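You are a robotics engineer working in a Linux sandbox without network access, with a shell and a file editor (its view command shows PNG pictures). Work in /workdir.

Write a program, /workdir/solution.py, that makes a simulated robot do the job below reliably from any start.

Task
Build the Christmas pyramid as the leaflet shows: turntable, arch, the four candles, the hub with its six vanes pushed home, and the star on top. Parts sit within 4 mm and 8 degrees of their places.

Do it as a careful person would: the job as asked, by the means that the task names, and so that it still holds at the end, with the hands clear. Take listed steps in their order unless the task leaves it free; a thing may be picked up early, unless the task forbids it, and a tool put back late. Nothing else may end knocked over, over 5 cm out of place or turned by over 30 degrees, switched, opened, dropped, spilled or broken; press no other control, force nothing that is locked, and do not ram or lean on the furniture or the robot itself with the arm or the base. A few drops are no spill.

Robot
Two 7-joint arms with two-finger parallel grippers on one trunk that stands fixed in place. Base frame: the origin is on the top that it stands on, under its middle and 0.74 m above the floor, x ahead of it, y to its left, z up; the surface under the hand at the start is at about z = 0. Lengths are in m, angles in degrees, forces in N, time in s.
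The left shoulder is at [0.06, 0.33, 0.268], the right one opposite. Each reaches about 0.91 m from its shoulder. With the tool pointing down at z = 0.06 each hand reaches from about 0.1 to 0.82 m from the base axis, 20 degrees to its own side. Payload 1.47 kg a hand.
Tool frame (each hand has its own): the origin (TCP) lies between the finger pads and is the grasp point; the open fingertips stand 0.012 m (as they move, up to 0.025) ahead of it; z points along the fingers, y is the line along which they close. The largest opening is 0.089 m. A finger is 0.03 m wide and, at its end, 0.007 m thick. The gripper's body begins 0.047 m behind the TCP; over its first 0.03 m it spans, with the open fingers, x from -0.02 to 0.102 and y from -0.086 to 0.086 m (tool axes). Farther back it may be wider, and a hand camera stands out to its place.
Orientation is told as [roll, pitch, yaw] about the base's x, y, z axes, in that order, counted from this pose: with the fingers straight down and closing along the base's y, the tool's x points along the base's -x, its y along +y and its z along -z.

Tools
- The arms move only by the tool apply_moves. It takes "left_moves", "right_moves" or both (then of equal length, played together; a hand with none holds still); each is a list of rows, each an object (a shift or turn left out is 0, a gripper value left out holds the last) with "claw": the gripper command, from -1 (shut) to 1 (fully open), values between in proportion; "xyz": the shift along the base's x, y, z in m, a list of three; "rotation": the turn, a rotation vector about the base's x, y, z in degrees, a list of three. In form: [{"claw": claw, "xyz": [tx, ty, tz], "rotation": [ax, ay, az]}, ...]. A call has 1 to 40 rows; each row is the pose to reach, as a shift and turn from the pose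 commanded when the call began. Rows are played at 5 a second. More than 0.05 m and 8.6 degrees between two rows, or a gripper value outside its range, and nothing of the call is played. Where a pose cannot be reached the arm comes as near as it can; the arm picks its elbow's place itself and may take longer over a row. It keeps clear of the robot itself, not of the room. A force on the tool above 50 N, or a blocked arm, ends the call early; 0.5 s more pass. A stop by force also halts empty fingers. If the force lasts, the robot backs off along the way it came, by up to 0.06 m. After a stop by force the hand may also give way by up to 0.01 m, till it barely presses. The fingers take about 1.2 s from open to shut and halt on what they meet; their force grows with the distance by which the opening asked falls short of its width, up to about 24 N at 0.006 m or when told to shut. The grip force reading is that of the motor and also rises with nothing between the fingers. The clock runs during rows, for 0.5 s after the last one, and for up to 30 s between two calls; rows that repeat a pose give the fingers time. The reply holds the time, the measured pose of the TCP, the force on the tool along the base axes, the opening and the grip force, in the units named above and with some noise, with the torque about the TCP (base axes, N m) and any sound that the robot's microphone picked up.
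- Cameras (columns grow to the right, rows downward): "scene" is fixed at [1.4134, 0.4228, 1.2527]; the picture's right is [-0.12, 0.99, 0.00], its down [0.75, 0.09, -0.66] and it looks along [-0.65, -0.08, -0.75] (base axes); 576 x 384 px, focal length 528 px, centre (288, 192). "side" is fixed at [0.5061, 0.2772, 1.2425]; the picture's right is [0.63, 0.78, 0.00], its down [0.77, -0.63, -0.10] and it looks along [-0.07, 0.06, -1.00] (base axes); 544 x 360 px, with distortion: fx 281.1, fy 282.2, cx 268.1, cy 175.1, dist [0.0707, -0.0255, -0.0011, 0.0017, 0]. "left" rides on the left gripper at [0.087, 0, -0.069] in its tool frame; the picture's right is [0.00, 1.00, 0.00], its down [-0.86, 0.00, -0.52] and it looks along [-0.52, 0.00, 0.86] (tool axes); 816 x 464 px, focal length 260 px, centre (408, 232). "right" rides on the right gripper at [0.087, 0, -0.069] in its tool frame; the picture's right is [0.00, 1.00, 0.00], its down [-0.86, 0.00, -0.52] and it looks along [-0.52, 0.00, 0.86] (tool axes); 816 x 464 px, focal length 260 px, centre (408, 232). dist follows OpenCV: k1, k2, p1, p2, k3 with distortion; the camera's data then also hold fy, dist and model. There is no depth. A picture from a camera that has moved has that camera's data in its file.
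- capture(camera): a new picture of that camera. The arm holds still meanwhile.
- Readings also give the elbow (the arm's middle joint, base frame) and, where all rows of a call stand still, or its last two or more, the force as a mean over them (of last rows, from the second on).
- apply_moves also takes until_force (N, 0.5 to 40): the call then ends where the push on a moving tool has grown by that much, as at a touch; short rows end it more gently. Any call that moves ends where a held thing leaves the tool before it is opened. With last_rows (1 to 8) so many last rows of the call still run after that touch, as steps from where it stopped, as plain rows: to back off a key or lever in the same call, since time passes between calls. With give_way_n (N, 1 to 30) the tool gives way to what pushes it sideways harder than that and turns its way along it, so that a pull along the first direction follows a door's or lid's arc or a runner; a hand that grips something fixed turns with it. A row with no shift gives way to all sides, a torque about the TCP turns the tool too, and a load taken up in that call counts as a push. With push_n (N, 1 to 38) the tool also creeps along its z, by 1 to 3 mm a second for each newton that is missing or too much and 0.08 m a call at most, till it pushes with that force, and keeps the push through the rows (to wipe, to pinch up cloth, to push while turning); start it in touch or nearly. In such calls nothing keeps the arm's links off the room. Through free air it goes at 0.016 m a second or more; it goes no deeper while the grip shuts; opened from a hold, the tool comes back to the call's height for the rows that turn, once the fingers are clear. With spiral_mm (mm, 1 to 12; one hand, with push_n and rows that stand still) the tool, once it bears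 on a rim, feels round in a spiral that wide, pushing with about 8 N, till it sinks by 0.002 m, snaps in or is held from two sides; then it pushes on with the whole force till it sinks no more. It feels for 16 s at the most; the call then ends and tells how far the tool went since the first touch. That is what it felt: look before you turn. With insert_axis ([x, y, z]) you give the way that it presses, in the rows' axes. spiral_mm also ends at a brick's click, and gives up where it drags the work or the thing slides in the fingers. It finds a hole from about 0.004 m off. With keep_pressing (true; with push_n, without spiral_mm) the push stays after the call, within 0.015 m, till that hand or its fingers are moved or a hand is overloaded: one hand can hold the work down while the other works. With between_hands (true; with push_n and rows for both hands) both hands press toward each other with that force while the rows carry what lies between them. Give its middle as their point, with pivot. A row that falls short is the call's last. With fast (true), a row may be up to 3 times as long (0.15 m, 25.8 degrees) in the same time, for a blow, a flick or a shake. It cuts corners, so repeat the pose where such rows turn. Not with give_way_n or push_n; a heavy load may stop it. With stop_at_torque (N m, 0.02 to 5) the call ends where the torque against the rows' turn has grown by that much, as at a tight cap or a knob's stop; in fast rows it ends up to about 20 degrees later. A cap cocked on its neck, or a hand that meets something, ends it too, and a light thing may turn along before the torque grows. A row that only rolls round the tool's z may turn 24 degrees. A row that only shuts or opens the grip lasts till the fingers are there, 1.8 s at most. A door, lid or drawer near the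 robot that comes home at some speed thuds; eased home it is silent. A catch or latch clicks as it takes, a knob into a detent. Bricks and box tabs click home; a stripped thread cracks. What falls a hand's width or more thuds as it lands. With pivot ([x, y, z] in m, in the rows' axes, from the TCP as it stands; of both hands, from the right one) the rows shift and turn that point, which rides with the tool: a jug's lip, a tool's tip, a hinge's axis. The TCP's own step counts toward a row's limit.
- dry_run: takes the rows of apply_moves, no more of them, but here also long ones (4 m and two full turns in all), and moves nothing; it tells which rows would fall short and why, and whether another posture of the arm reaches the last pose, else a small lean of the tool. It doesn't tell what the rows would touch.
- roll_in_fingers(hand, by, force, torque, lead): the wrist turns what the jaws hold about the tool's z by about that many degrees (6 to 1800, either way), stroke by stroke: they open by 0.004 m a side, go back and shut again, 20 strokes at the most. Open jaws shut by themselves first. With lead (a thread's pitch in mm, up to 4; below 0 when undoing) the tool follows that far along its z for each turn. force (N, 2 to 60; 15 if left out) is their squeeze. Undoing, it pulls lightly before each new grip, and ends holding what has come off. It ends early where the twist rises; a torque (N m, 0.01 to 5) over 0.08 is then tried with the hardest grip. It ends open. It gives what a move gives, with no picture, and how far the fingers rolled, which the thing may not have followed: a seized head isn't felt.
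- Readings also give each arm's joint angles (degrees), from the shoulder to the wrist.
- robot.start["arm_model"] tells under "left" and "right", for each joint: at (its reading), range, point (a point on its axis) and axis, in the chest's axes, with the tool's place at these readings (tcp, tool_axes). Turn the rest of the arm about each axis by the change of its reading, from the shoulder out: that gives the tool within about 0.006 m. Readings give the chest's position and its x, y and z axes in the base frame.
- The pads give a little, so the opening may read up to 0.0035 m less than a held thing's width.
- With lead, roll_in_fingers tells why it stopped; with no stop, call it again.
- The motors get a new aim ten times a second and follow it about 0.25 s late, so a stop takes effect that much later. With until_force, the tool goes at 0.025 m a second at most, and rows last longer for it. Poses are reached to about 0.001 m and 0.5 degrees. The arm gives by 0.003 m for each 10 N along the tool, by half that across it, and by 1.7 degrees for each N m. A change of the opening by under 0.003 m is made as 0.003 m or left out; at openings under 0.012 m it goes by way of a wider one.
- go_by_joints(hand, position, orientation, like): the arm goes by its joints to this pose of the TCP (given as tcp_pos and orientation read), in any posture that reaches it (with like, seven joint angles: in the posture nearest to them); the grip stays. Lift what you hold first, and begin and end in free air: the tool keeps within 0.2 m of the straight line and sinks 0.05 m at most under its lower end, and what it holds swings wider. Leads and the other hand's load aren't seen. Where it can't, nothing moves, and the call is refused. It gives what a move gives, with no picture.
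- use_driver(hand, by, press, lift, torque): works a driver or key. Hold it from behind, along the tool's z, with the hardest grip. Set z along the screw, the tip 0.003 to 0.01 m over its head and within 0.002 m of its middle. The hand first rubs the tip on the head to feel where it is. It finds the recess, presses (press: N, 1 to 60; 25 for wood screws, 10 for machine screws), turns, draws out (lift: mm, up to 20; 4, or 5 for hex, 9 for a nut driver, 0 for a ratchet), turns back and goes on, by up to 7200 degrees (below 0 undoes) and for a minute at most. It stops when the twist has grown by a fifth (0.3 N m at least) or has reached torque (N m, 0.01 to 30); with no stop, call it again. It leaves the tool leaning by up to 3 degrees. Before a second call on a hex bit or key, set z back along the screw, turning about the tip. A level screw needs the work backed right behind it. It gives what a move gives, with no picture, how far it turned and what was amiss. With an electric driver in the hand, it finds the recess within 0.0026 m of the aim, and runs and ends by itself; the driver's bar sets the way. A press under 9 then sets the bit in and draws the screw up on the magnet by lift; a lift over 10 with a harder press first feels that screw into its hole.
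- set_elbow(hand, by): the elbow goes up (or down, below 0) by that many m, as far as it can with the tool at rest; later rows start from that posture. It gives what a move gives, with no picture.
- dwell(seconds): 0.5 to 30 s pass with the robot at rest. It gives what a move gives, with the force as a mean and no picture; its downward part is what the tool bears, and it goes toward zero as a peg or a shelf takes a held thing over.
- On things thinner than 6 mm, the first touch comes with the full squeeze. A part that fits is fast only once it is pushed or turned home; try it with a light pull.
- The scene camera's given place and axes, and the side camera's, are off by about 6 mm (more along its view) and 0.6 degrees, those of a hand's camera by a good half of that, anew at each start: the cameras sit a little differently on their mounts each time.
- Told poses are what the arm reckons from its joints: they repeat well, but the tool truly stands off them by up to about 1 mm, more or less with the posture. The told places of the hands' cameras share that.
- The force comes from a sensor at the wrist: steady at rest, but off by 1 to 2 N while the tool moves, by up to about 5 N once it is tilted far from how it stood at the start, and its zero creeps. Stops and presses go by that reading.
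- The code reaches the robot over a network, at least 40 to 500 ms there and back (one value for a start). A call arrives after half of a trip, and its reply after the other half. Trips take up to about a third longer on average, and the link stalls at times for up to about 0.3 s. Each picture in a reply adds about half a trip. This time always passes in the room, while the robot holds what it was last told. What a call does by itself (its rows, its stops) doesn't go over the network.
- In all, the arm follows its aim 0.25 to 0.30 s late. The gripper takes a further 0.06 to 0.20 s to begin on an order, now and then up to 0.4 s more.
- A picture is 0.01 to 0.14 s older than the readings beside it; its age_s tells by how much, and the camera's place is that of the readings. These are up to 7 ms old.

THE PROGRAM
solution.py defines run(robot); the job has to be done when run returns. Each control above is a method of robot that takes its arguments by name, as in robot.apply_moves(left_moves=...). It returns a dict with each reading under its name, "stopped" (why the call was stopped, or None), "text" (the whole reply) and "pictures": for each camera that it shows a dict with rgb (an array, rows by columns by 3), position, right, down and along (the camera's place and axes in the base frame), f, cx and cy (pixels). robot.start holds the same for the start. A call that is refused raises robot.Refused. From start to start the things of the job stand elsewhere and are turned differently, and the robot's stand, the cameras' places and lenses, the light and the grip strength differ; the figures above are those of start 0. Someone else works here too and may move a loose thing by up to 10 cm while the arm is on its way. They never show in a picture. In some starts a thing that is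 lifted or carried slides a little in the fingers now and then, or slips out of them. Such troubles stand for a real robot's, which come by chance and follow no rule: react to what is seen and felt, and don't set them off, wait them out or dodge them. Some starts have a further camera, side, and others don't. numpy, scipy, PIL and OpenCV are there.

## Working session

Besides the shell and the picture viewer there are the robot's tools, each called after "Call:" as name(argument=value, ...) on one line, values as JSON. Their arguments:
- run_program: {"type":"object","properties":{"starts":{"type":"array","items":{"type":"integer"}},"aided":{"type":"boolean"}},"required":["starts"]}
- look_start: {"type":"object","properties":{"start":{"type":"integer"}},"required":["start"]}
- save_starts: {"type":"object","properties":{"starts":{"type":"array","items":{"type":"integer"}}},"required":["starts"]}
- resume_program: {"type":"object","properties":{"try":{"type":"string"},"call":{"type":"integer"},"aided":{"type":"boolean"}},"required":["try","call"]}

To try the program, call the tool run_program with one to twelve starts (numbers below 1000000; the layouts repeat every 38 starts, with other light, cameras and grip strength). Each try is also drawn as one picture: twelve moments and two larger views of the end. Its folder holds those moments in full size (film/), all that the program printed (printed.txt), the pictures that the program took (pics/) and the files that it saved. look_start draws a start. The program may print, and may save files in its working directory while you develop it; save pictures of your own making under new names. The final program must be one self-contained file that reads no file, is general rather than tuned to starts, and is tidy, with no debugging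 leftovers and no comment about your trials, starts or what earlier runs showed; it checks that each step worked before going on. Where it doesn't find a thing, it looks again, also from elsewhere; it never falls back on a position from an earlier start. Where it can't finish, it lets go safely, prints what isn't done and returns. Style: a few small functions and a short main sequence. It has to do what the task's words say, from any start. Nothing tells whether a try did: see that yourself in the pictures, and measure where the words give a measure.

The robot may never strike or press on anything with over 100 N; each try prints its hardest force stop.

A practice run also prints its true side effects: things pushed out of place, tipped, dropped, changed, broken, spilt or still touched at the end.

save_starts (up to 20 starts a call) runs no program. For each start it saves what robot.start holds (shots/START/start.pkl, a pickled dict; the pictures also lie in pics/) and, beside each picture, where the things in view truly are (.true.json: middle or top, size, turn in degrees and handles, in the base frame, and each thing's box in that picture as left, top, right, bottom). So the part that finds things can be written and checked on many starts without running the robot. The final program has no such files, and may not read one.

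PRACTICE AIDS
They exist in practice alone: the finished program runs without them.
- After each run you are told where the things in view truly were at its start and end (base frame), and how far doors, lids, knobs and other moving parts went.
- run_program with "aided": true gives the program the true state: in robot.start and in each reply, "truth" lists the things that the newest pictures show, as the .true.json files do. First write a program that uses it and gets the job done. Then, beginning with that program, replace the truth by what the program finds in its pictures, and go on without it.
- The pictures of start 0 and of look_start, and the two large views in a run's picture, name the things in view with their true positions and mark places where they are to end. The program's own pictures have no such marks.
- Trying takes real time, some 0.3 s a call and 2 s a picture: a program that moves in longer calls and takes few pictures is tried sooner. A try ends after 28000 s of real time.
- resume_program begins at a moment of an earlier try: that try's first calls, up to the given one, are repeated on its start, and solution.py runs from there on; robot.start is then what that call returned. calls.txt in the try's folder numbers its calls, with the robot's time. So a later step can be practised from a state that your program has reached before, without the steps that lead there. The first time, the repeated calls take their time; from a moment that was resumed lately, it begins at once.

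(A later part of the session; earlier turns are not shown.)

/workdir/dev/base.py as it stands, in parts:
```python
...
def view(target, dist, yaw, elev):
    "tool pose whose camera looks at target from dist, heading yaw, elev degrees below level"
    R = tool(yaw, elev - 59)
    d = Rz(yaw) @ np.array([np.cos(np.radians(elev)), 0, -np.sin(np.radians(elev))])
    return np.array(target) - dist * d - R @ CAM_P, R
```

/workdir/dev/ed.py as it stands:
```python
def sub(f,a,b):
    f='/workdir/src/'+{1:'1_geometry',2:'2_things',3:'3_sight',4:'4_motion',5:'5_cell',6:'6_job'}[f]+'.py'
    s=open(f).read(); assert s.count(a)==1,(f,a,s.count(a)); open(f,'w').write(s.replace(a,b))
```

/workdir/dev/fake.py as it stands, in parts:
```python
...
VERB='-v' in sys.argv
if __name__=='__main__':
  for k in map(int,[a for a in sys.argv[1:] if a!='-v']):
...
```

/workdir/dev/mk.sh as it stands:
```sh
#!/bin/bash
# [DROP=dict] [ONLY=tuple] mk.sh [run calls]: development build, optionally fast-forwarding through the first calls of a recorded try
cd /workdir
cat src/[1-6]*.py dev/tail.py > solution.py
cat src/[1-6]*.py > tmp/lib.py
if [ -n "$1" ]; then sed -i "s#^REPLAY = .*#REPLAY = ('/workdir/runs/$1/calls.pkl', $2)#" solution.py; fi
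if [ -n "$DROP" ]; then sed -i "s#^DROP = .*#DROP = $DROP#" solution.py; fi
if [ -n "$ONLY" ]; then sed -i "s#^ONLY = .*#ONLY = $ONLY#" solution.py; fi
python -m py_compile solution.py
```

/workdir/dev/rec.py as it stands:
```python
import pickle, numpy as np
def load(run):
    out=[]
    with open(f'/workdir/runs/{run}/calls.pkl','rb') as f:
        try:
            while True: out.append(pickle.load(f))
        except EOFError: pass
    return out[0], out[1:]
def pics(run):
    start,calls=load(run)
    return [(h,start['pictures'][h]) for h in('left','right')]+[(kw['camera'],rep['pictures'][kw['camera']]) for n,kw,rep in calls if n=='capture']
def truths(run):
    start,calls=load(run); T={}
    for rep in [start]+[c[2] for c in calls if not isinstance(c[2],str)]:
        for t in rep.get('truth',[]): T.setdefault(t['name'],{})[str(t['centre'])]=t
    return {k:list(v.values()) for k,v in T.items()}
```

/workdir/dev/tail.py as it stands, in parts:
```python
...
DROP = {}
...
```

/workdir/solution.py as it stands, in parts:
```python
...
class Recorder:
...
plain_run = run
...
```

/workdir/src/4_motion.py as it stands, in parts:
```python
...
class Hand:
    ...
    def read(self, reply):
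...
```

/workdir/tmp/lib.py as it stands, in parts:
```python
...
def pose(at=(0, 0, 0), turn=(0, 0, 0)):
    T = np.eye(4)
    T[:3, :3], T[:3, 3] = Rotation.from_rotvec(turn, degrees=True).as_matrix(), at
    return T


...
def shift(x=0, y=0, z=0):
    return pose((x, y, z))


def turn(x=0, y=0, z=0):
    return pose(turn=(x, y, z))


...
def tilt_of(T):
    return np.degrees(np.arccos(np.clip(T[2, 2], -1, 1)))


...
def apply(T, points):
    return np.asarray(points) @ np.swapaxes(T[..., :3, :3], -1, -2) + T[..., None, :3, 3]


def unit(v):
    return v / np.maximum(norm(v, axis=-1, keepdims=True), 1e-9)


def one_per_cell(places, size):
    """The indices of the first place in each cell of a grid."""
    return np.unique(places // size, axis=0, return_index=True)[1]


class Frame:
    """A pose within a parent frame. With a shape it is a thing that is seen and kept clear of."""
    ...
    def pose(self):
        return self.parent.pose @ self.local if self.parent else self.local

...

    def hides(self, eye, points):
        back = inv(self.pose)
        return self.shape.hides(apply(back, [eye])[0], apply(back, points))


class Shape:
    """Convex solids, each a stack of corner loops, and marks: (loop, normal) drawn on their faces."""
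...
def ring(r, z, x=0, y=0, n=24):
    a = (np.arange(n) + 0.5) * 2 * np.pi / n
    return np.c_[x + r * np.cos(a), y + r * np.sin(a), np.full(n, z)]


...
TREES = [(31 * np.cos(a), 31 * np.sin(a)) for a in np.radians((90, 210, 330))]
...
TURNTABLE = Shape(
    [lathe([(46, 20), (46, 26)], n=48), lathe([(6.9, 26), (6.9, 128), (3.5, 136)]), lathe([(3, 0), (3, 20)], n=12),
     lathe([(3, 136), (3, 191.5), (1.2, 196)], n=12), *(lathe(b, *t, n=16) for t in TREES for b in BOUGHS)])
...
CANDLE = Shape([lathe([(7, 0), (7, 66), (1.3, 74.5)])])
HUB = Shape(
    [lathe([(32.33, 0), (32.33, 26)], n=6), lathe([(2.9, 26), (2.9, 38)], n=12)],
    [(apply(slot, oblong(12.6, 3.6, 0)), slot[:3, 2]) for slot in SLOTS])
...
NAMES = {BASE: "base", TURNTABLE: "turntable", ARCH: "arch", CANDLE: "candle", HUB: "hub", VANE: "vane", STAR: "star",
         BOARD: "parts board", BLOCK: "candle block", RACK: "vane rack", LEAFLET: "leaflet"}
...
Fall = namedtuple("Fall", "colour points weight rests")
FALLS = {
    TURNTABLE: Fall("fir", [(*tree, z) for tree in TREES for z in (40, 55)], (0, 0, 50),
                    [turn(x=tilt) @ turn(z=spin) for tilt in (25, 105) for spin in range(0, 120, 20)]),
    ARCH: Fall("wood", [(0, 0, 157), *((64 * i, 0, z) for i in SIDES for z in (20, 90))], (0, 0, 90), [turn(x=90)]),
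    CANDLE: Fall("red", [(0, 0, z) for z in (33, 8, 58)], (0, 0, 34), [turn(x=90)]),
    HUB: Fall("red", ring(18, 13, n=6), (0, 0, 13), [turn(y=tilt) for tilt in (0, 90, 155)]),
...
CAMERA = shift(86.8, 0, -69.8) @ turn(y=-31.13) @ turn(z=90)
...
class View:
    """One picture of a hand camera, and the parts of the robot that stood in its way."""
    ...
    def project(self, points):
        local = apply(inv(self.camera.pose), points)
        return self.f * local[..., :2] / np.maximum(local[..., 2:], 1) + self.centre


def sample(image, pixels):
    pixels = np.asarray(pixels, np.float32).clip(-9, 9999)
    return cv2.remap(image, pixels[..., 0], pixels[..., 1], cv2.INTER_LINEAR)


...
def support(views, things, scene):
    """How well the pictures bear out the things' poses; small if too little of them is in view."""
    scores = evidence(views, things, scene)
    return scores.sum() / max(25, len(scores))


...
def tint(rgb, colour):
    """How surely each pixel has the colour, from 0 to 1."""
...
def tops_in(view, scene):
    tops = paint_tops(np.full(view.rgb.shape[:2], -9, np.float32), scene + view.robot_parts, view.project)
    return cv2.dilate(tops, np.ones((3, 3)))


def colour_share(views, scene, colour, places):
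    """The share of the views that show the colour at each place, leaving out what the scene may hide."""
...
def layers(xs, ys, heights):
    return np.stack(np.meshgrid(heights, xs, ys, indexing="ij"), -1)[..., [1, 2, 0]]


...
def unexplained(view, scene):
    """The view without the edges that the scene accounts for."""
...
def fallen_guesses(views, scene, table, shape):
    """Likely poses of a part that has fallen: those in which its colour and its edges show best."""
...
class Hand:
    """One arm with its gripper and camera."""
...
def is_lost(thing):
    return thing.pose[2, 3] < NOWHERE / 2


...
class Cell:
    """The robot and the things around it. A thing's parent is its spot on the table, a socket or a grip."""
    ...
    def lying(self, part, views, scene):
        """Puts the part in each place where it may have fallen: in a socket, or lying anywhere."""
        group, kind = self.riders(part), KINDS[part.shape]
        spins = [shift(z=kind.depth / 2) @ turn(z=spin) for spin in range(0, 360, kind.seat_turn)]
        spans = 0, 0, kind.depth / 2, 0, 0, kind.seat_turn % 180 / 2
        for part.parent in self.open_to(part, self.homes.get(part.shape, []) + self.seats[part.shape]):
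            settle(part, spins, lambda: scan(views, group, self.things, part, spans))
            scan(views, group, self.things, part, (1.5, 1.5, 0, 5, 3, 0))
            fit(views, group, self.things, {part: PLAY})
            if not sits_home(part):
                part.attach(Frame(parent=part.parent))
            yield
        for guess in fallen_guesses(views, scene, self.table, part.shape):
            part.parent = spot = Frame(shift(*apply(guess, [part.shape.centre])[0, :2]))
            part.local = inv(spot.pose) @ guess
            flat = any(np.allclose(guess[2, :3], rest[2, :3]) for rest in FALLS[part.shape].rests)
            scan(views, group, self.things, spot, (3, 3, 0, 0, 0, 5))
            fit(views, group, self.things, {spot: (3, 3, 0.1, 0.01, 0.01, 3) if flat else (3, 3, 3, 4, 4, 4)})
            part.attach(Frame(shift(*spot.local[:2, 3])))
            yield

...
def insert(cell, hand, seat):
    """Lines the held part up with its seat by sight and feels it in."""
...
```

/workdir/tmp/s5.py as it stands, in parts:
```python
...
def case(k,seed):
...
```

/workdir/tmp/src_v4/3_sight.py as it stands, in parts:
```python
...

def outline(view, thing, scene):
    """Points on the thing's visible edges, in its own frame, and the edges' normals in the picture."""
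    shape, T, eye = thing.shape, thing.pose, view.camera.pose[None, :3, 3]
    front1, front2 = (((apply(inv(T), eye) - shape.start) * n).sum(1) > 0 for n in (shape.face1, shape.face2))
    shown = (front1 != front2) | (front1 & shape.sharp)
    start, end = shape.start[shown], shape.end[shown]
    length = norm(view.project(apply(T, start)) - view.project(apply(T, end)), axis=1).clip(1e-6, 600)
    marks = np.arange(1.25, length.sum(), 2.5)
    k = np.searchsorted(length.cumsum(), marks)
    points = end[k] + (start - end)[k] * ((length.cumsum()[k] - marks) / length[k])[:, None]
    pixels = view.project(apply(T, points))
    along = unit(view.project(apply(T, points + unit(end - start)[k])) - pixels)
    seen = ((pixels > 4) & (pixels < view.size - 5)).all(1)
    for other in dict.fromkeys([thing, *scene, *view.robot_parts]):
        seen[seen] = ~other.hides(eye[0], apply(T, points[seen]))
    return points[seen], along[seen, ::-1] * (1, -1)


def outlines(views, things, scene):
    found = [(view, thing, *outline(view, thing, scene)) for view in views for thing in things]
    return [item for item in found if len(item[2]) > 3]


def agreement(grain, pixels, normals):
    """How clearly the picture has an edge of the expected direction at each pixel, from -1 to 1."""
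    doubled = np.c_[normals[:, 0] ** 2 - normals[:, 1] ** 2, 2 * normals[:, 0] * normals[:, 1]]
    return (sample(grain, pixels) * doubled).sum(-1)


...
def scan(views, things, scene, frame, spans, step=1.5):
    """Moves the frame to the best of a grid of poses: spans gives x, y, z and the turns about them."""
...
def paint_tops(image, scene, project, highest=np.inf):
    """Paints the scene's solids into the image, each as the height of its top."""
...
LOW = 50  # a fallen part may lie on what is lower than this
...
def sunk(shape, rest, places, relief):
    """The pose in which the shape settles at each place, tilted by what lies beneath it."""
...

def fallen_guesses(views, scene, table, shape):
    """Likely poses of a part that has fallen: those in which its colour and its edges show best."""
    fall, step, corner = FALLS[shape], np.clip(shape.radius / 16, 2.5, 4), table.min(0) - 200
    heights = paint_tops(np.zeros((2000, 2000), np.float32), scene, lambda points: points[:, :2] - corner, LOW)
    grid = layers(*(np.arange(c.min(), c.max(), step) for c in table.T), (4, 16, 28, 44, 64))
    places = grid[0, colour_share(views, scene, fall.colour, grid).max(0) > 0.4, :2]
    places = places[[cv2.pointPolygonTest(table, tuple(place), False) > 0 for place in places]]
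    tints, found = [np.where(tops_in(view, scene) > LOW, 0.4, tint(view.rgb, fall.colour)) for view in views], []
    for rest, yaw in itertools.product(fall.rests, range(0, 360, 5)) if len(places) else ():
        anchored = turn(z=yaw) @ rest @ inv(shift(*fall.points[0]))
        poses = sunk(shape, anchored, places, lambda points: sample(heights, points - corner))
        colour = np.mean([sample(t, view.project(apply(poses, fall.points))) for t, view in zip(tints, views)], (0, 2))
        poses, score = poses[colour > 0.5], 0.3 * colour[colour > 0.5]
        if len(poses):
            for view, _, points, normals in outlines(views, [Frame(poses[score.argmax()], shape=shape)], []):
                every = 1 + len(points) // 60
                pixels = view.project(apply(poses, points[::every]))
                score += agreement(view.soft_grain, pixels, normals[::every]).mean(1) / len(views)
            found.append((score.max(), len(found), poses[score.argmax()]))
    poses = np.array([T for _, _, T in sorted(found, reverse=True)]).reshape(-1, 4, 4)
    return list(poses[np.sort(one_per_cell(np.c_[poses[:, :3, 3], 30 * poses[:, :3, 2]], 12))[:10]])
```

Call:
run_program(starts=[236,237,238,239], aided=true)

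```text
start 236: the program ran to its end; ended at 248 s after 94 calls; force stops 0; side effects: pyramid turntable is still touched; picture: runs/030_start236/film.png
truly, at the start (base frame, m): pyramid turntable middle [0.169, -0.054, 0.098], turned 71.0 degrees; pyramid arch middle [0.164, 0.148, 0.094], turned 41.0 degrees; pyramid hub middle [0.324, 0.006, 0.019], turned 23.0 degrees; pyramid star middle [0.392, 0.064, 0.026], turned 124.0 degrees; pyramid vane middle [0.606, 0.328, 0.055], turned -50.0 degrees; pyramid vane middle [0.652, 0.366, 0.055], turned -50.0 degrees; pyramid vane middle [0.698, 0.405, 0.055], turned -50.0 degrees; pyramid vane middle [0.574, 0.366, 0.055], turned -50.0 degrees; pyramid vane middle [0.62, 0.405, 0.055], turned -50.0 degrees; pyramid vane middle [0.666, 0.443, 0.055], turned -50.0 degrees; pyramid candle middle [0.436, 0.435, 0.049], turned 46.0 degrees; pyramid candle middle [0.465, 0.465, 0.049], turned 46.0 degrees; pyramid candle middle [0.495, 0.495, 0.049], turned 46.0 degrees; pyramid candle middle [0.524, 0.526, 0.049], turned 46.0 degrees; pyramid base middle [0.4, 0.237, 0.019], turned 45.0 degrees; leaflet middle [0.402, 0.662, 0.133], turned 45.0 degrees
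truly, at the end (base frame, m): pyramid turntable middle [0.127, -0.024, 0.047], turned 77.0 degrees; pyramid arch middle [0.164, 0.148, 0.094], turned 41.0 degrees; pyramid hub middle [0.323, 0.007, 0.019], turned 23.0 degrees; pyramid star middle [0.392, 0.064, 0.026], turned 124.0 degrees; pyramid vane middle [0.606, 0.328, 0.055], turned -50.0 degrees; pyramid vane middle [0.652, 0.366, 0.055], turned -50.0 degrees; pyramid vane middle [0.698, 0.405, 0.055], turned -50.0 degrees; pyramid vane middle [0.574, 0.366, 0.055], turned -50.0 degrees; pyramid vane middle [0.62, 0.405, 0.055], turned -50.0 degrees; pyramid vane middle [0.666, 0.443, 0.055], turned -50.0 degrees; pyramid candle middle [0.436, 0.435, 0.049], turned 46.0 degrees; pyramid candle middle [0.465, 0.465, 0.049], turned 46.0 degrees; pyramid candle middle [0.495, 0.495, 0.049], turned 46.0 degrees; pyramid candle middle [0.524, 0.526, 0.049], turned 46.0 degrees; leaflet middle [0.402, 0.662, 0.133], turned 45.0 degrees; candle block middle [0.48, 0.48, 0.012], turned 46.0 degrees

start 237: the program ran to its end; ended at 216 s after 83 calls; force stops 0; side effects: none; picture: runs/030_start237/film.png
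truly, at the start (base frame, m): pyramid turntable middle [0.221, 0.11, 0.11], turned -11.0 degrees; pyramid arch middle [0.121, 0.09, 0.094], turned 85.0 degrees; pyramid hub middle [0.323, -0.025, 0.019], turned 29.0 degrees; pyramid star middle [0.429, 0.065, 0.026], turned 39.0 degrees; pyramid vane middle [0.625, 0.289, 0.055], turned -30.0 degrees; pyramid vane middle [0.655, 0.341, 0.055], turned -30.0 degrees; pyramid vane middle [0.685, 0.393, 0.055], turned -30.0 degrees; pyramid vane middle [0.582, 0.314, 0.055], turned -30.0 degrees; pyramid vane middle [0.612, 0.366, 0.055], turned -30.0 degrees; pyramid vane middle [0.642, 0.418, 0.055], turned -30.0 degrees; pyramid candle middle [0.528, 0.434, 0.049], turned 39.0 degrees; pyramid candle middle [0.56, 0.46, 0.049], turned 39.0 degrees; pyramid candle middle [0.593, 0.487, 0.049], turned 39.0 degrees; pyramid candle middle [0.625, 0.513, 0.049], turned 39.0 degrees; leaflet middle [0.51, 0.672, 0.133], turned 37.0 degrees; pyramid base middle [0.4, 0.237, 0.019], turned 45.0 degrees
truly, at the end (base frame, m): pyramid turntable middle [0.148, 0.219, 0.026], turned 125.0 degrees; pyramid arch middle [0.12, 0.09, 0.094], turned 85.0 degrees; pyramid hub middle [0.323, -0.025, 0.019], turned 29.0 degrees; pyramid star middle [0.429, 0.065, 0.026], turned 39.0 degrees; pyramid vane middle [0.625, 0.289, 0.055], turned -30.0 degrees; pyramid vane middle [0.655, 0.341, 0.055], turned -30.0 degrees; pyramid vane middle [0.685, 0.393, 0.055], turned -30.0 degrees; pyramid vane middle [0.582, 0.314, 0.055], turned -30.0 degrees; pyramid vane middle [0.612, 0.366, 0.055], turned -30.0 degrees; pyramid vane middle [0.642, 0.418, 0.055], turned -30.0 degrees; pyramid candle middle [0.528, 0.434, 0.049], turned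 39.0 degrees; pyramid candle middle [0.56, 0.46, 0.049], turned 39.0 degrees; pyramid candle middle [0.593, 0.487, 0.049], turned 39.0 degrees; pyramid candle middle [0.625, 0.513, 0.049], turned 39.0 degrees; leaflet middle [0.51, 0.672, 0.133], turned 37.0 degrees

start 238: the program ran to its end; ended at 219 s after 108 calls; force stops 0; side effects: none; picture: runs/030_start238/film.png
truly, at the start (base frame, m): pyramid turntable middle [0.153, 0.219, 0.098], turned 59.0 degrees; pyramid arch middle [0.183, 0.118, 0.094], turned 44.0 degrees; pyramid hub middle [0.322, -0.014, 0.019], turned 64.0 degrees; pyramid star middle [0.254, -0.111, 0.026], turned 172.0 degrees; pyramid vane middle [0.637, 0.342, 0.055], turned -65.0 degrees; pyramid vane middle [0.691, 0.368, 0.055], turned -65.0 degrees; pyramid vane middle [0.746, 0.393, 0.055], turned -65.0 degrees; pyramid vane middle [0.616, 0.387, 0.055], turned -65.0 degrees; pyramid vane middle [0.67, 0.413, 0.055], turned -65.0 degrees; pyramid vane middle [0.724, 0.438, 0.055], turned -65.0 degrees; pyramid candle middle [0.49, 0.376, 0.049], turned 53.0 degrees; pyramid candle middle [0.515, 0.409, 0.049], turned 53.0 degrees; pyramid candle middle [0.541, 0.443, 0.049], turned 53.0 degrees; pyramid candle middle [0.566, 0.476, 0.049], turned 53.0 degrees; leaflet middle [0.466, 0.656, 0.133], turned 55.0 degrees; candle block middle [0.528, 0.426, 0.012], turned 53.0 degrees
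truly, at the end (base frame, m): pyramid turntable middle [0.067, 0.213, 0.026], turned 38.0 degrees; pyramid arch middle [0.194, 0.107, 0.093], turned 44.0 degrees; pyramid hub middle [0.322, -0.014, 0.019], turned 64.0 degrees; pyramid star middle [0.254, -0.111, 0.026], turned 172.0 degrees; pyramid vane middle [0.637, 0.342, 0.055], turned -65.0 degrees; pyramid vane middle [0.691, 0.368, 0.055], turned -65.0 degrees; pyramid vane middle [0.746, 0.393, 0.055], turned -65.0 degrees; pyramid vane middle [0.616, 0.387, 0.055], turned -65.0 degrees; pyramid vane middle [0.67, 0.413, 0.055], turned -65.0 degrees; pyramid vane middle [0.724, 0.438, 0.055], turned -65.0 degrees; pyramid candle middle [0.49, 0.376, 0.049], turned 53.0 degrees; pyramid candle middle [0.515, 0.409, 0.049], turned 53.0 degrees; pyramid candle middle [0.541, 0.443, 0.049], turned 53.0 degrees; pyramid candle middle [0.566, 0.476, 0.049], turned 53.0 degrees; leaflet middle [0.466, 0.656, 0.133], turned 55.0 degrees; candle block middle [0.528, 0.426, 0.012], turned 53.0 degrees

start 239: the program ran to its end; ended at 431 s after 179 calls; force stops 0; side effects: none; picture: runs/030_start239/film.png
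truly, at the start (base frame, m): pyramid turntable middle [0.524, 0.122, 0.098], turned -134.0 degrees; pyramid arch middle [0.107, 0.109, 0.094], turned 61.0 degrees; pyramid hub middle [0.299, 0.024, 0.019], turned 58.0 degrees; pyramid star middle [0.27, -0.11, 0.026], turned 102.0 degrees; pyramid vane middle [0.7, 0.304, 0.055], turned -28.0 degrees; pyramid vane middle [0.729, 0.357, 0.055], turned -28.0 degrees; pyramid vane middle [0.757, 0.41, 0.055], turned -28.0 degrees; pyramid vane middle [0.656, 0.328, 0.055], turned -28.0 degrees; pyramid vane middle [0.685, 0.38, 0.055], turned -28.0 degrees; pyramid vane middle [0.713, 0.433, 0.055], turned -28.0 degrees; pyramid candle middle [0.528, 0.408, 0.049], turned 72.0 degrees; pyramid candle middle [0.542, 0.448, 0.049], turned 72.0 degrees; pyramid candle middle [0.555, 0.488, 0.049], turned 72.0 degrees; pyramid candle middle [0.568, 0.527, 0.049], turned 72.0 degrees; leaflet middle [0.335, 0.6, 0.133], turned 31.0 degrees; pyramid base middle [0.4, 0.237, 0.019], turned 45.0 degrees
truly, at the end (base frame, m): pyramid turntable middle [0.4, 0.236, 0.12], turned -106.0 degrees; pyramid arch middle [0.399, 0.236, 0.102], turned -135.0 degrees; pyramid hub middle [0.3, 0.024, 0.019], turned 58.0 degrees; pyramid star middle [0.27, -0.11, 0.026], turned 102.0 degrees; pyramid vane middle [0.7, 0.304, 0.055], turned -28.0 degrees; pyramid vane middle [0.729, 0.357, 0.055], turned -28.0 degrees; pyramid vane middle [0.757, 0.41, 0.055], turned -28.0 degrees; pyramid vane middle [0.656, 0.328, 0.055], turned -28.0 degrees; pyramid vane middle [0.685, 0.38, 0.055], turned -28.0 degrees; pyramid vane middle [0.713, 0.433, 0.055], turned -28.0 degrees; pyramid candle middle [0.528, 0.408, 0.049], turned 72.0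 degrees; pyramid candle middle [0.542, 0.448, 0.049], turned 72.0 degrees; pyramid candle middle [0.555, 0.488, 0.049], turned 72.0 degrees; pyramid candle middle [0.69, 0.464, 0.007], turned 155.0 degrees; leaflet middle [0.335, 0.6, 0.133], turned 31.0 degrees; candle block middle [0.548, 0.468, 0.012], turned 72.0 degrees
```

```bash
cd /workdir; cat > dev/st.sh <<'E'
#!/bin/bash
# st.sh run: the story of a try without the routine lines
grep -vE "^   \[|^   see|^      maybe|^   watch|^   off|^\{" /workdir/runs/$1/log.txt | tail -n +9 | cut -c1-${2:-130} | uniq | awk '{ if (!($0 in seen) || $0 ~ /^(=====|DROP)/ && prev !~ /^Trying again, as no grasp/) print; seen[$0]=1; prev=$0 }'
E
chmod +x dev/st.sh; for s in 236 237 238 239; do echo "#### $s"; dev/st.sh 030_start$s; done
```

```text
#### 236
find star [397.25  65.77   0.  ] -56.7 6 13
===== turntable
choose turntable left 20 pitch 0 grip 0 pad [ 0. 10.] 48
DROP turntable [259.65   6.51  93.14]
Trying again, as the turntable slipped out of the fingers.
find turntable [  399.44   237.73 -9999.  ] 0.0 0 4
find turntable [  399.44   237.73 -9999.  ] 0.0 0 8
find turntable [  399.44   237.73 -9999.  ] 0.0 0 12
find turntable [  399.44   237.73 -9999.  ] 0.0 0 16
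find turntable [  399.44   237.73 -9999.  ] 0.0 0 20
Not done, as the turntable is not to be seen. Not in place: turntable, arch, candle, candle, candle, candle, hub, vane, vane, vane
#### 237
===== turntable
choose turntable right 18 pitch 0 grip 0 pad [ 0. 10.] 48
DROP turntable [298.99 189.13  74.91]
Trying again, as the turntable slipped out of the fingers.
find turntable [  399.31   237.04 -9999.  ] 0.0 0 4
find turntable [  399.31   237.04 -9999.  ] 0.0 0 8
find turntable [  399.31   237.04 -9999.  ] 0.0 0 12
find turntable [  399.31   237.04 -9999.  ] 0.0 0 16
find turntable [  399.31   237.04 -9999.  ] 0.0 0 20
Not done, as the turntable is not to be seen. Not in place: turntable, arch, candle, candle, candle, candle, hub, vane, vane, vane
#### 238
===== turntable
choose turntable left 113 pitch 0 grip 0 pad [ 0. 10.] 32
   REFUSED go_by_joints it found no way there; nothing moved
Trying again, as the left arm finds no way.
===== turntable
choose turntable left 125 pitch 0 grip 0 pad [ 0. 10.] 32
Trying again, as the left arm was stopped on its way.
===== turntable
choose turntable left 118 pitch 0 grip 0 pad [ 0. 10.] 32
===== turntable
choose turntable left 82 pitch 10 grip 0 pad [ 0. 10.] 98
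DROP turntable [153.81 128.52 225.54]
Trying again, as the turntable slipped out of the fingers.
find turntable [  144.78     2.42 -9999.  ] 0.0 0 4
find turntable [  144.78     2.42 -9999.  ] 0.0 0 8
find turntable [  144.78     2.42 -9999.  ] 0.0 0 12
find turntable [  144.78     2.42 -9999.  ] 0.0 0 16
find turntable [  144.78     2.42 -9999.  ] 0.0 0 20
Not done, as the turntable is not to be seen. Not in place: turntable, arch, candle, candle, candle, candle, hub, vane, vane, vane
#### 239
===== turntable
choose turntable left 20 pitch 0 grip 0 pad [ 0. 10.] 48
DROP turntable [486.64 166.98  59.4 ]
Trying again, as the turntable slipped out of the fingers.
find turntable [487.75 164.25   0.21] 106.1 367 4
===== turntable
choose turntable left 14 pitch 0 grip 0 pad [ 0. 10.] 36
   height [-0.33  0.15 -0.67]
   seated [-0.34 -0.07 -0.16] [ 0.05 -0.22 -1.02]
===== arch
choose arch left 82 pitch 0 grip 0 pad [ 0. 10.] 8
DROP arch [117.02  94.25 230.49]
Trying again, as the arch slipped out of the fingers.
find arch [127.05  63.46  22.16] 54.5 307 4
===== arch
choose arch left 405 pitch 90 grip 2 pad [-4.8  15.45] 106
   height [-0.28  0.43 -0.95]
   seated [ 0.26 -0.07 -0.09] [ 0.03 -0.11 -0.31]
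===== candle
choose candle left 68 pitch 0 grip 0 pad [ 0. 10.] 72
DROP candle [587.46 535.39 181.68]
Trying again, as the candle slipped out of the fingers.
find candle [  398.85   156.1  -9999.  ] 0.0 0 4
find candle [  398.85   156.1  -9999.  ] 0.0 0 8
find candle [  398.85   156.1  -9999.  ] 0.0 0 12
find candle [  398.85   156.1  -9999.  ] 0.0 0 16
find candle [  398.85   156.1  -9999.  ] 0.0 0 20
find candle [  398.85   156.1  -9999.  ] 0.0 0 22
Not done, as the candle is not to be seen. Not in place: candle, candle, candle, candle, hub, vane, vane, vane, vane, vane, vane, 
```

```bash
cd /workdir && for s in 236 237 238 239; do ls runs/030_start$s/fit_*.jpg | tail -7 | xargs -n1 basename | tr '\n' ' '; echo; done; python - <<'E'
import sys; sys.path.insert(0,'dev'); sys.path.insert(0,'tmp')
from rec import *; from lib import *
ims=[]
for s,name,c in ((236,'turntable',(127,-24,47)),(237,'turntable',(148,219,26)),(238,'turntable',(67,213,26)),(239,'candle',(690,464,7))):
    start,calls=load(f'030_start{s}'); calls=[c for c in calls if not isinstance(c[2],str)]
    i=[k for k,x in enumerate(calls) if x[0]=='apply_moves' and 'claw' in str(x[1])]
    caps=[x for x in calls if x[0]=='capture'][-20:]
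    V=[View(x[2]['pictures'][x[1]['camera']],CAMERA) for x in caps]
    good=[]
    for v in V:
        p=v.project([c])[0]; d=norm(v.camera.pose[:3,3]-c)
        if 60<p[0]<756 and 60<p[1]<330: good.append((d,len(good),v,p))
    print(s,len(good),[round(g[0]) for g in good])
    row=[]
    for d,_,v,p in sorted(good)[:4]:
        row.append(cv2.resize(cv2.getRectSubPix(np.asarray(v.picture['rgb']),(160,160),tuple(p)),None,fx=2,fy=2,interpolation=cv2.INTER_CUBIC))
    while len(row)<4: row.append(np.zeros((320,320,3),np.uint8))
    ims.append(np.hstack(row))
cv2.imwrite('tmp/a.png',np.vstack(ims)[...,::-1])
E
```

```text
fit_035.jpg fit_037.jpg fit_056.jpg fit_066.jpg fit_075.jpg fit_084.jpg fit_093.jpg 
fit_021.jpg fit_023.jpg fit_044.jpg fit_055.jpg fit_064.jpg fit_073.jpg fit_082.jpg 
fit_034.jpg fit_036.jpg fit_058.jpg fit_067.jpg fit_076.jpg fit_085.jpg fit_094.jpg 
fit_120.jpg fit_137.jpg fit_146.jpg fit_155.jpg fit_165.jpg fit_174.jpg fit_178.jpg 
236 9 [600, 596, 530, 447, 431, 439, 669, 644, 452]
237 13 [461, 540, 472, 461, 544, 454, 497, 524, 554, 495, 556, 515, 467]
238 12 [516, 477, 515, 476, 600, 507, 555, 565, 585, 538, 617, 569]
239 8 [658, 662, 505, 487, 694, 491, 631, 452]
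```

View /workdir/tmp/a.png

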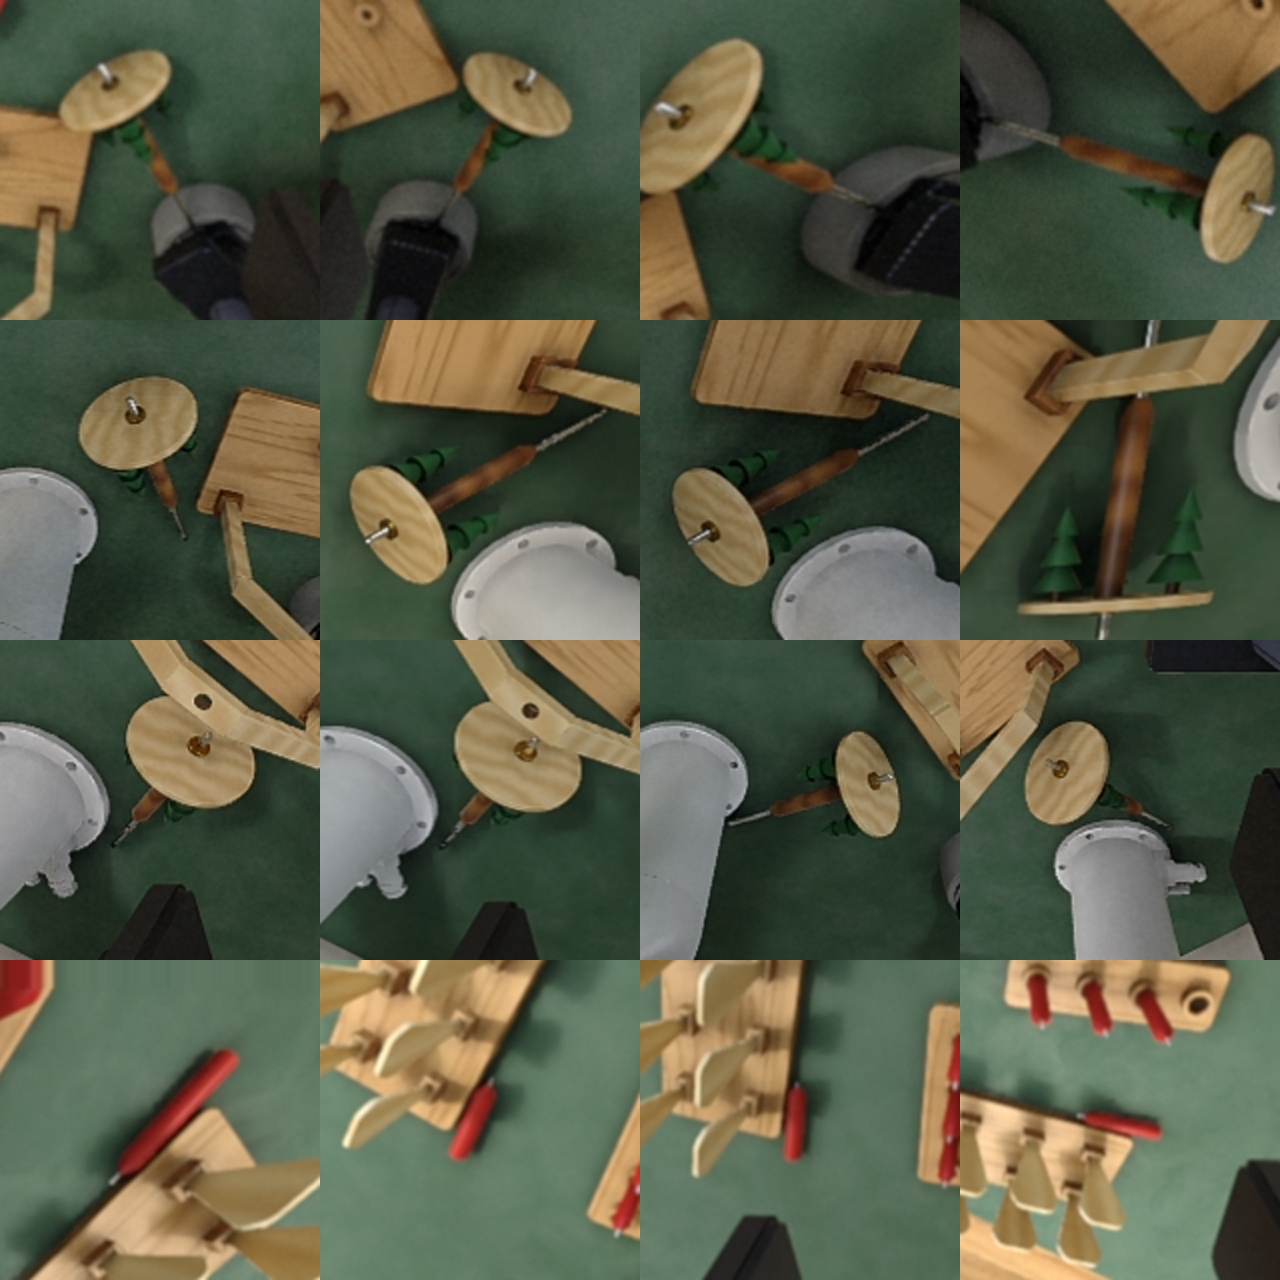

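```bash
cd /workdir && mkdir -p cases && cat > dev/cases.py <<'E'
# cases.py run...: replays a try with its own program and stores each search (scene, views, truth) as a test case
import sys,os,pickle,io,contextlib,importlib.util,numpy as np
os.environ['DRAW']='0'
for run in sys.argv[1:]:
    os.makedirs('/tmp/replay',exist_ok=True); os.chdir('/tmp/replay')
    spec=importlib.util.spec_from_file_location('old',f'/workdir/runs/{run}/solution.py'); m=importlib.util.module_from_spec(spec); spec.loader.exec_module(m)
    find0=m.Cell.find; count={}; search0=m.Cell.search; N=[0]
    def search(self,thing,*a,**k): N[0]+=1; return search0(self,thing,*a,**k)
    def find(self,thing,views,upright):
        if not upright or thing.shape is m.STAR and len(views)>9:
            name=m.NAMES[thing.shape]; seen={}
            for rep in truths[-len(views):]:
                for t in rep:
                    if t['name'].endswith(name): seen[tuple(np.round(t['centre'],2))]=t
            known=[m.apply(t.pose,[t.shape.centre])[0] for t in self.things if t.shape is thing.shape and not m.is_lost(t)]
            true=[t for t in seen.values() if all(np.linalg.norm(np.array(t['centre'])*1000-k)>8 for k in known)]
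            pickle.dump(dict(things=[(t.pose,self.things.index(t.holder) if t.holder else None) for t in self.things],lost=self.things.index(thing),table=self.table,upright=upright,true=true[-1:] ,
              views=[(v.picture,v.camera.pose,[(p.pose,p.shape.solids) for p in v.robot_parts]) for v in views]),open(f'/workdir/cases/{run}_{N[0]:02d}_{name.replace(" ","")}.pkl','wb'))
        return find0(self,thing,views,upright)
    m.Cell.find,m.Cell.search=find,search; truths=[]; look0=m.Hand.look
    def look(self): v=look0(self); truths.append(self.cell.robot.truth); return v
    m.Hand.look=look
    try:
        with contextlib.redirect_stdout(io.StringIO()): m.plain_run(m.Recorder(None,f'/workdir/runs/{run}/calls.pkl',9999))
    except (SystemExit,IndexError) as e: print(run,'stopped',e)
E
cat > dev/finds.py <<'E'
# finds.py [-v] [-n views] case...: runs the present finder on stored cases
import sys,pickle,io,contextlib,time,os; sys.path.insert(0,'/workdir/tmp')
import lib; from lib import *
np.set_printoptions(precision=1, suppress=True, linewidth=200)
lib.report=lambda *a:0
class R: start=pickle.load(open('/workdir/shots/0/start.pkl','rb'))
def load_case(path):
    c=pickle.load(open(path,'rb')); cell=Cell(R); cell.table=c['table']
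    for t,(T,h) in list(zip(cell.things,c['things']))[1:]:
        if h is None: t.parent=Frame(shift(*T[:2,3],T[2,3] if T[2,3]<-999 else 0)); t.local=inv(t.parent.pose)@T
    for t,(T,h) in list(zip(cell.things,c['things']))[1:]:
        if h is not None:
            S=[s for s in cell.homes.get(t.shape,[])+cell.seats[t.shape] if s.holder is cell.things[h]]
            t.parent=min(S,key=lambda s:norm((s.pose-T)[:3,3])); t.local=inv(t.parent.pose)@T
    views=[]
    for pic,cam,parts in c['views']:
        v=View(pic,CAMERA,[Frame(T,shape=Shape(s)) for T,s in parts]); v.camera.local=cam; views.append(v)
    return cell,cell.things[c['lost']],views,c
if __name__=='__main__':
  args=[a for a in sys.argv[1:] if a!='-v']
  for path in args:
    cell,thing,views,c=load_case(path); true=np.array(c['true'][0]['centre'])*1000 if c['true'] else np.zeros(3); res=[]
    for n in [*range(9 if c['upright'] else 4,len(views),4),len(views)]:
        t=time.time()
        with contextlib.redirect_stdout(sys.stdout if '-v' in sys.argv else (out:=io.StringIO())): ok=cell.find(thing,views[:n],c['upright'])
        res.append(f"{n}:{time.time()-t:.0f}s")
        if ok: res.append(f"err {apply(thing.pose,[thing.shape.centre])[0]-true} tilt {tilt_of(thing.pose):.0f} support {support(views[:n],[thing],cell.things):.2f}"); break
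    print(os.path.basename(path)[:-4],true,c['true'] and c['true'][0]['tilt'],*res,'' if ok else 'NOT FOUND',flush=True)
E
export OMP_NUM_THREADS=1; (python dev/cases.py 029_start233 029_start234 030_start236 030_start237 & python dev/cases.py 029_start235 030_start238 030_start239; wait); ls cases; du -sh cases; df -h /workdir | tail -1
```

```text
029_start235 stopped replay differs at 34: apply_moves / go_by_joints
030_start238 stopped replay differs at 46: apply_moves / go_by_joints
030_start239 stopped replay differs at 35: apply_moves / go_by_joints
029_start233 stopped replay differs at 35: apply_moves / go_by_joints
029_start234 stopped replay differs at 37: apply_moves / go_by_joints
030_start236_08_star.pkl
15M	cases
/dev/vda        252G  8.9G   73G  11% /
```

```bash
cd /workdir && python - <<'E'
s=open('dev/cases.py').read()
s=s.replace("    try:\n        with contextlib.redirect_stdout(io.StringIO()): m.plain_run(m.Recorder(None,f'/workdir/runs/{run}/calls.pkl',9999))","    try:\n        with contextlib.redirect_stdout(open('/tmp/replay/log%s.txt'%run,'w')): m.plain_run(Loose(run))")
s=s.replace("for run in sys.argv[1:]:",'''sys.path.insert(0,'/workdir/dev'); from rec import load
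class Loose:
    class Refused(Exception): pass
    def __init__(s,run): s.start,c=load(run); s.old=[x for x in c if not isinstance(x[2],str)]; s.last=s.start; s.truth=s.start['truth']; s.n=0
    def __getattr__(s,name):
        def call(**kw):
            while name!='go_by_joints' and s.old[0][0]=='go_by_joints': s.old.pop(0)
            if s.old[0][0]!=name:
                if name=='go_by_joints': return {**s.last,'stopped':None}
                raise SystemExit(f'differs {name} {s.old[0][0]} {len(s.old)}')
            rep=s.old.pop(0)[2]; s.truth=rep.get('truth',s.truth); s.n+=1
            if name!='capture': s.last=rep
            return rep
        return call
for run in sys.argv[1:]:''',1)
open('dev/cases.py','w').write(s)
E
export OMP_NUM_THREADS=1; (python dev/cases.py 029_start233 029_start234 030_start236 030_start237 & python dev/cases.py 029_start235 030_start238 030_start239; wait); ls cases; du -sh cases; grep DROP /tmp/replay/log030_start239.txt
```

```text
029_start233_09_vane.pkl
029_start233_10_vane.pkl
029_start233_11_vane.pkl
029_start233_12_vane.pkl
029_start234_09_vane.pkl
029_start235_09_vane.pkl
029_start235_10_vane.pkl
029_start235_11_vane.pkl
029_start235_12_vane.pkl
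030_start236_08_star.pkl
030_start236_09_turntable.pkl
030_start237_09_turntable.pkl
030_start238_09_turntable.pkl
030_start239_09_turntable.pkl
030_start239_10_arch.pkl
030_start239_11_candle.pkl
171M	cases
DROP turntable [486.64 166.98  59.4 ]
DROP arch [117.02  94.25 230.49]
DROP candle [587.46 535.39 181.68]
```

```bash
cd /workdir && dev/mk.sh && cat > tmp/d1.py <<'E'
import sys; sys.path.insert(0,'/workdir/dev')
from finds import *
cell,thing,views,c=load_case(sys.argv[1]); true=np.array(c['true'][0]['centre'])*1000; print(true,c['true'][0]['tilt'],c['true'][0]['yaw'])
scene=[t for t in cell.things if not is_lost(t)]; fall=FALLS[thing.shape]
for v in views:
    p=v.project([true]); print(p[0].round(), 'tint',sample(tint(v.rgb,fall.colour),p[None])[0],'top',sample(tops_in(v,scene),p[None])[0],end=' ; ')
print()
for n in (4,12,len(views)):
    print(n,colour_share(views[:n],scene,fall.colour,layers([true[0]],[true[1]],(4,16,28,44,64))).ravel())
    U=[unexplained(v,scene) for v in views[:n]]
    print([ (apply(g,[thing.shape.centre])[0]-true).round().tolist() for g in fallen_guesses(U,scene,cell.table,thing.shape)])
E
OMP_NUM_THREADS=1 python tmp/d1.py cases/030_start239_11_candle.pkl
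```

```text
[690. 464.   7.] 90 155.0
[555. 316.] tint [0.] top [344.1] ; [272. 322.] tint [0.] top [344.] ; [  84. -106.] tint [0.] top [0.] ; [ 729. -133.] tint [0.] top [0.] ; [552. 315.] tint [0.] top [368.7] ; [275. 318.] tint [0.] top [380.2] ; [100. -95.] tint [0.] top [0.] ; [ 715. -117.] tint [0.] top [0.] ; [464. 269.] tint [1.] top [-9.] ; [576.  -6.] tint [0.] top [0.] ; [ 176. -496.] tint [0.] top [0.] ; [258. 205.] tint [1.] top [-9.] ; [243. 319.] tint [1.] top [380.1] ; [-20. 178.] tint [0.] top [0.] ; [ -363. -1084.] tint [0.] top [0.] ; [300. -94.] tint [0.] top [0.] ; [300. 239.] tint [1.] top [-9.] ; [475. 329.] tint [1.] top [-8.4] ; [603.  65.] tint [1.] top [-9.] ; [ 921. -386.] tint [0.] top [0.] ; [906. 109.] tint [0.] top [0.] ; [545. 360.] tint [0.] top [380.2] ; 
4 [0. 0. 0. 0. 0.]
[[-391.0, -440.0, 36.0], [-389.0, -440.0, 36.0], [-362.0, -434.0, 21.0], [-388.0, -440.0, 26.0], [-393.0, -427.0, 26.0], [-363.0, -427.0, 21.0], [-388.0, -440.0, 26.0], [-385.0, -437.0, 26.0], [-397.0, -434.0, 26.0], [-392.0, -426.0, 26.0]]
12 [0.7 0.7 0.4 0.1 0. ]
[[-391.0, -440.0, 36.0], [-391.0, -440.0, 36.0], [-392.0, -440.0, 36.0], [-389.0, -444.0, 35.0], [-391.0, -435.0, 27.0], [-384.0, -433.0, 26.0], [-384.0, -431.0, 26.0], [-362.0, -434.0, 21.0], [-391.0, -434.0, 26.0], [-383.0, -434.0, 26.0]]
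22 [0.9 0.9 0.5 0.1 0. ]
[[-362.0, -434.0, 21.0], [-391.0, -440.0, 36.0], [-392.0, -440.0, 36.0], [-383.0, -434.0, 26.0], [-392.0, -434.0, 26.0], [-389.0, -443.0, 26.0], [-392.0, -428.0, 26.0], [-404.0, -421.0, 26.0], [-404.0, -425.0, 26.0], [-384.0, -438.0, 26.0]]
```

```bash
cd /workdir && python - <<'E'
import sys; sys.path.insert(0,'dev')
from ed import sub
sub(1,'''    def hides(self, eye, points):
        """Which of''','''    def contour(self, eye, project, spacing):
        """Points on the edges that face the eye, evenly spaced in the projection, and the edges' directions."""
        front1, front2 = (((eye - self.start) * normal).sum(1) > 0 for normal in (self.face1, self.face2))
        shown = (front1 != front2) | (front1 & self.sharp)
        end, back = self.end[shown], (self.start - self.end)[shown]
        length = norm(project(end + back) - project(end), axis=1).clip(1e-6, 600)
        marks = np.arange(spacing / 2, length.sum(), spacing)
        k = np.searchsorted(length.cumsum(), marks)
        points = end[k] + back[k] * ((length.cumsum()[k] - marks) / length[k])[:, None]
        seen = ~self.hides(eye, points)
        return points[seen], unit(back[k])[seen]

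    def hides(self, eye, points):
        """Which of''')
s=open('src/3_sight.py').read()
a,b=s.index('def outline(view'),s.index('def outlines(')
s=s[:a]+'''def pixels_and_normals(view, T, points, directions):
    pixels = view.project(apply(T, points))
    return pixels, unit(view.project(apply(T, points + directions)) - pixels)[..., ::-1] * (1, -1)


def outline(view, thing, scene):
    """Points on the thing's visible edges, in its own frame, and the edges' normals in the picture."""
    T, eye = thing.pose, view.camera.pose[:3, 3]
    points, directions = thing.shape.contour(apply(inv(T), [eye])[0], lambda p: view.project(apply(T, p)), 2.5)
    pixels, normals = pixels_and_normals(view, T, points, directions)
    seen = ((pixels > 4) & (pixels < view.size - 5)).all(1)
    for other in [*scene, *view.robot_parts]:
        seen[seen] = other is thing or ~other.hides(eye, apply(T, points[seen]))
    return points[seen], normals[seen]


'''+s[b:]
s=s.replace('''    doubled = np.c_[normals[:, 0] ** 2 - normals[:, 1] ** 2, 2 * normals[:, 0] * normals[:, 1]]
    return (sample(grain, pixels) * doubled).sum(-1)
''','''    x, y, found = normals[..., 0], normals[..., 1], sample(grain, pixels)
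    return found[..., 0] * (x * x - y * y) + found[..., 1] * 2 * x * y
''')
a=s.index('def fallen_guesses')
s=s[:a]+'''def hints(view, scene, colour):
    """How far each pixel speaks for a fallen part of that colour, from -1 to 1; 0 where one would be hidden."""
    alike = [thing for thing in scene if (thing.shape in (CANDLE, HUB)) == (colour == "red")]
    weight = np.where(tops_in(view, alike) > 0, 1.25, 2)
    return np.float32((tops_in(view, scene) <= LOW) * (weight * tint(view.rgb, colour) - 1))


def fallen_guesses(views, scene, table, shape):
    """Likely poses of a part that has fallen: those in which its colour and its edges show best."""
    fall, step, corner = FALLS[shape], np.clip(shape.radius / 16, 2.5, 4), table.min(0) - 200
    heights = paint_tops(np.zeros((2000, 2000), np.float32), scene, lambda points: points[:, :2] - corner, LOW)
    images = [hints(view, scene, fall.colour) for view in views]
    votes = lambda points: sum(sample(image, view.project(points)) for image, view in zip(images, views))
    grid = layers(*(np.arange(c.min(), c.max(), step) for c in table.T), (4, 16, 28, 44, 64))
    places, tally = grid[0, ..., :2].reshape(-1, 2), np.max([votes(layer) for layer in grid], 0).ravel()
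    places = places[[i for i in np.argsort(-tally)[:min((tally > 0.4).sum(), 10000 // len(fall.rests))]
                     if cv2.pointPolygonTest(table, tuple(places[i]), False) > 0]]
    found = []
    for rest in fall.rests if len(places) else ():
        edges = shape.contour(500 * rest[2, :3], lambda points: apply(rest, points)[:, :2], shape.radius / 8)
        for yaw in range(0, 360, 5):
            anchored = turn(z=yaw) @ rest @ inv(shift(*fall.points[0]))
            poses = sunk(shape, anchored, places, lambda points: sample(heights, points - corner))
            colour = votes(apply(poses, fall.points)).mean(1)
            if len(poses := poses[colour > 0.3]):
                score = 0.2 * colour[colour > 0.3] + sum(
                    agreement(view.soft_grain, *pixels_and_normals(view, poses, *edges)).mean(1) for view in views)
                found += [(score[i], poses[i]) for i in score.argsort()[-5:]]
    poses = np.array([T for _, T in sorted(found, key=lambda item: -item[0])]).reshape(-1, 4, 4)
    return list(poses[np.sort(one_per_cell(np.c_[poses[:, :3, 3], 30 * poses[:, :3, 2]], 16))[:12]])
'''
open('src/3_sight.py','w').write(s)
sub(2,'''    TURNTABLE: Fall("fir", [(*tree, z) for tree in TREES for z in (40, 55)], (0, 0, 50),
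                    [turn(x=tilt) @ turn(z=spin) for tilt in (25, 105) for spin in range(0, 120, 20)]),
''','''    TURNTABLE: Fall("wood", [(0, 0, 23), *ring(36, 23, n=5), (0, 0, 95), (0, 0, 120)], (0, 0, 50),
                    [turn(x=tilt) for tilt in (25, 45, 65, 90, 105)]),
''')
sub(5,'''            scan(views, group, self.things, spot, (3, 3, 0, 0, 0, 5))
''','''            scan(views, group, self.things, spot, (3, 3, 0, 0, 0, 5))
            scan(views, group, self.things, part, (0, 0, 0, 0, 0, 60 * (part.shape is TURNTABLE)))
''')
E
dev/mk.sh; export OMP_NUM_THREADS=1; (python dev/finds.py cases/030*turn* cases/030*arch* cases/030*candle* > tmp/o1.txt 2>&1 & python dev/finds.py cases/029_start23[35]* > tmp/o2.txt 2>&1; wait); cat tmp/o1.txt tmp/o2.txt
```

```text
030_start236_09_turntable [127. -24.  47.] 89 4:13s 8:22s 12:18s 16:23s 20:29s NOT FOUND
030_start237_09_turntable [148. 219.  26.] 104 4:13s err [-0.  -0.9  4.7] tilt 103 support 0.60 
030_start238_09_turntable [ 67. 213.  26.] 104 4:13s err [1.2 0.  1. ] tilt 105 support 0.41 
030_start239_09_turntable [487. 164.  98.] 0 4:12s err [0.7 0.2 0.2] tilt 0 support 0.64 
030_start239_10_arch [194.  16.  14.] 94 4:3s err [-0.2  0.5  0.3] tilt 96 support 0.73 
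030_start239_11_candle [690. 464.   7.] 90 4:2s 8:4s 12:6s err [ 1.2 -0.6 -0.1] tilt 90 support 0.81 
029_start233_09_vane [337. 501.   2.] 180 4:2s err [ 1.1  0.8 -0.5] tilt 90 support 0.74 
029_start233_10_vane [444. 362.   8.] 28 4:2s err [ 0.8  0.7 -4.7] tilt 85 support 0.83 
029_start233_11_vane [411. 296.  22.] 0 4:2s NOT FOUND
029_start233_12_vane [555. 299.  55.] 84 4:2s err [234.5 -16.1 -53.5] tilt 90 support 0.31 
029_start235_09_vane [490. 489.   2.] 0 4:2s err [-1.4  0.2 -0.5] tilt 90 support 0.87 
029_start235_10_vane [525. 362.   2.] 0 4:3s err [-0.6  0.3 -0.6] tilt 90 support 0.89 
029_start235_11_vane [385. 234.  37.] 26 4:2s err [300.3 -43.3 -33. ] tilt 81 support 0.35 
029_start235_12_vane [382. 222.  22.] 0 4:2s NOT FOUND
```

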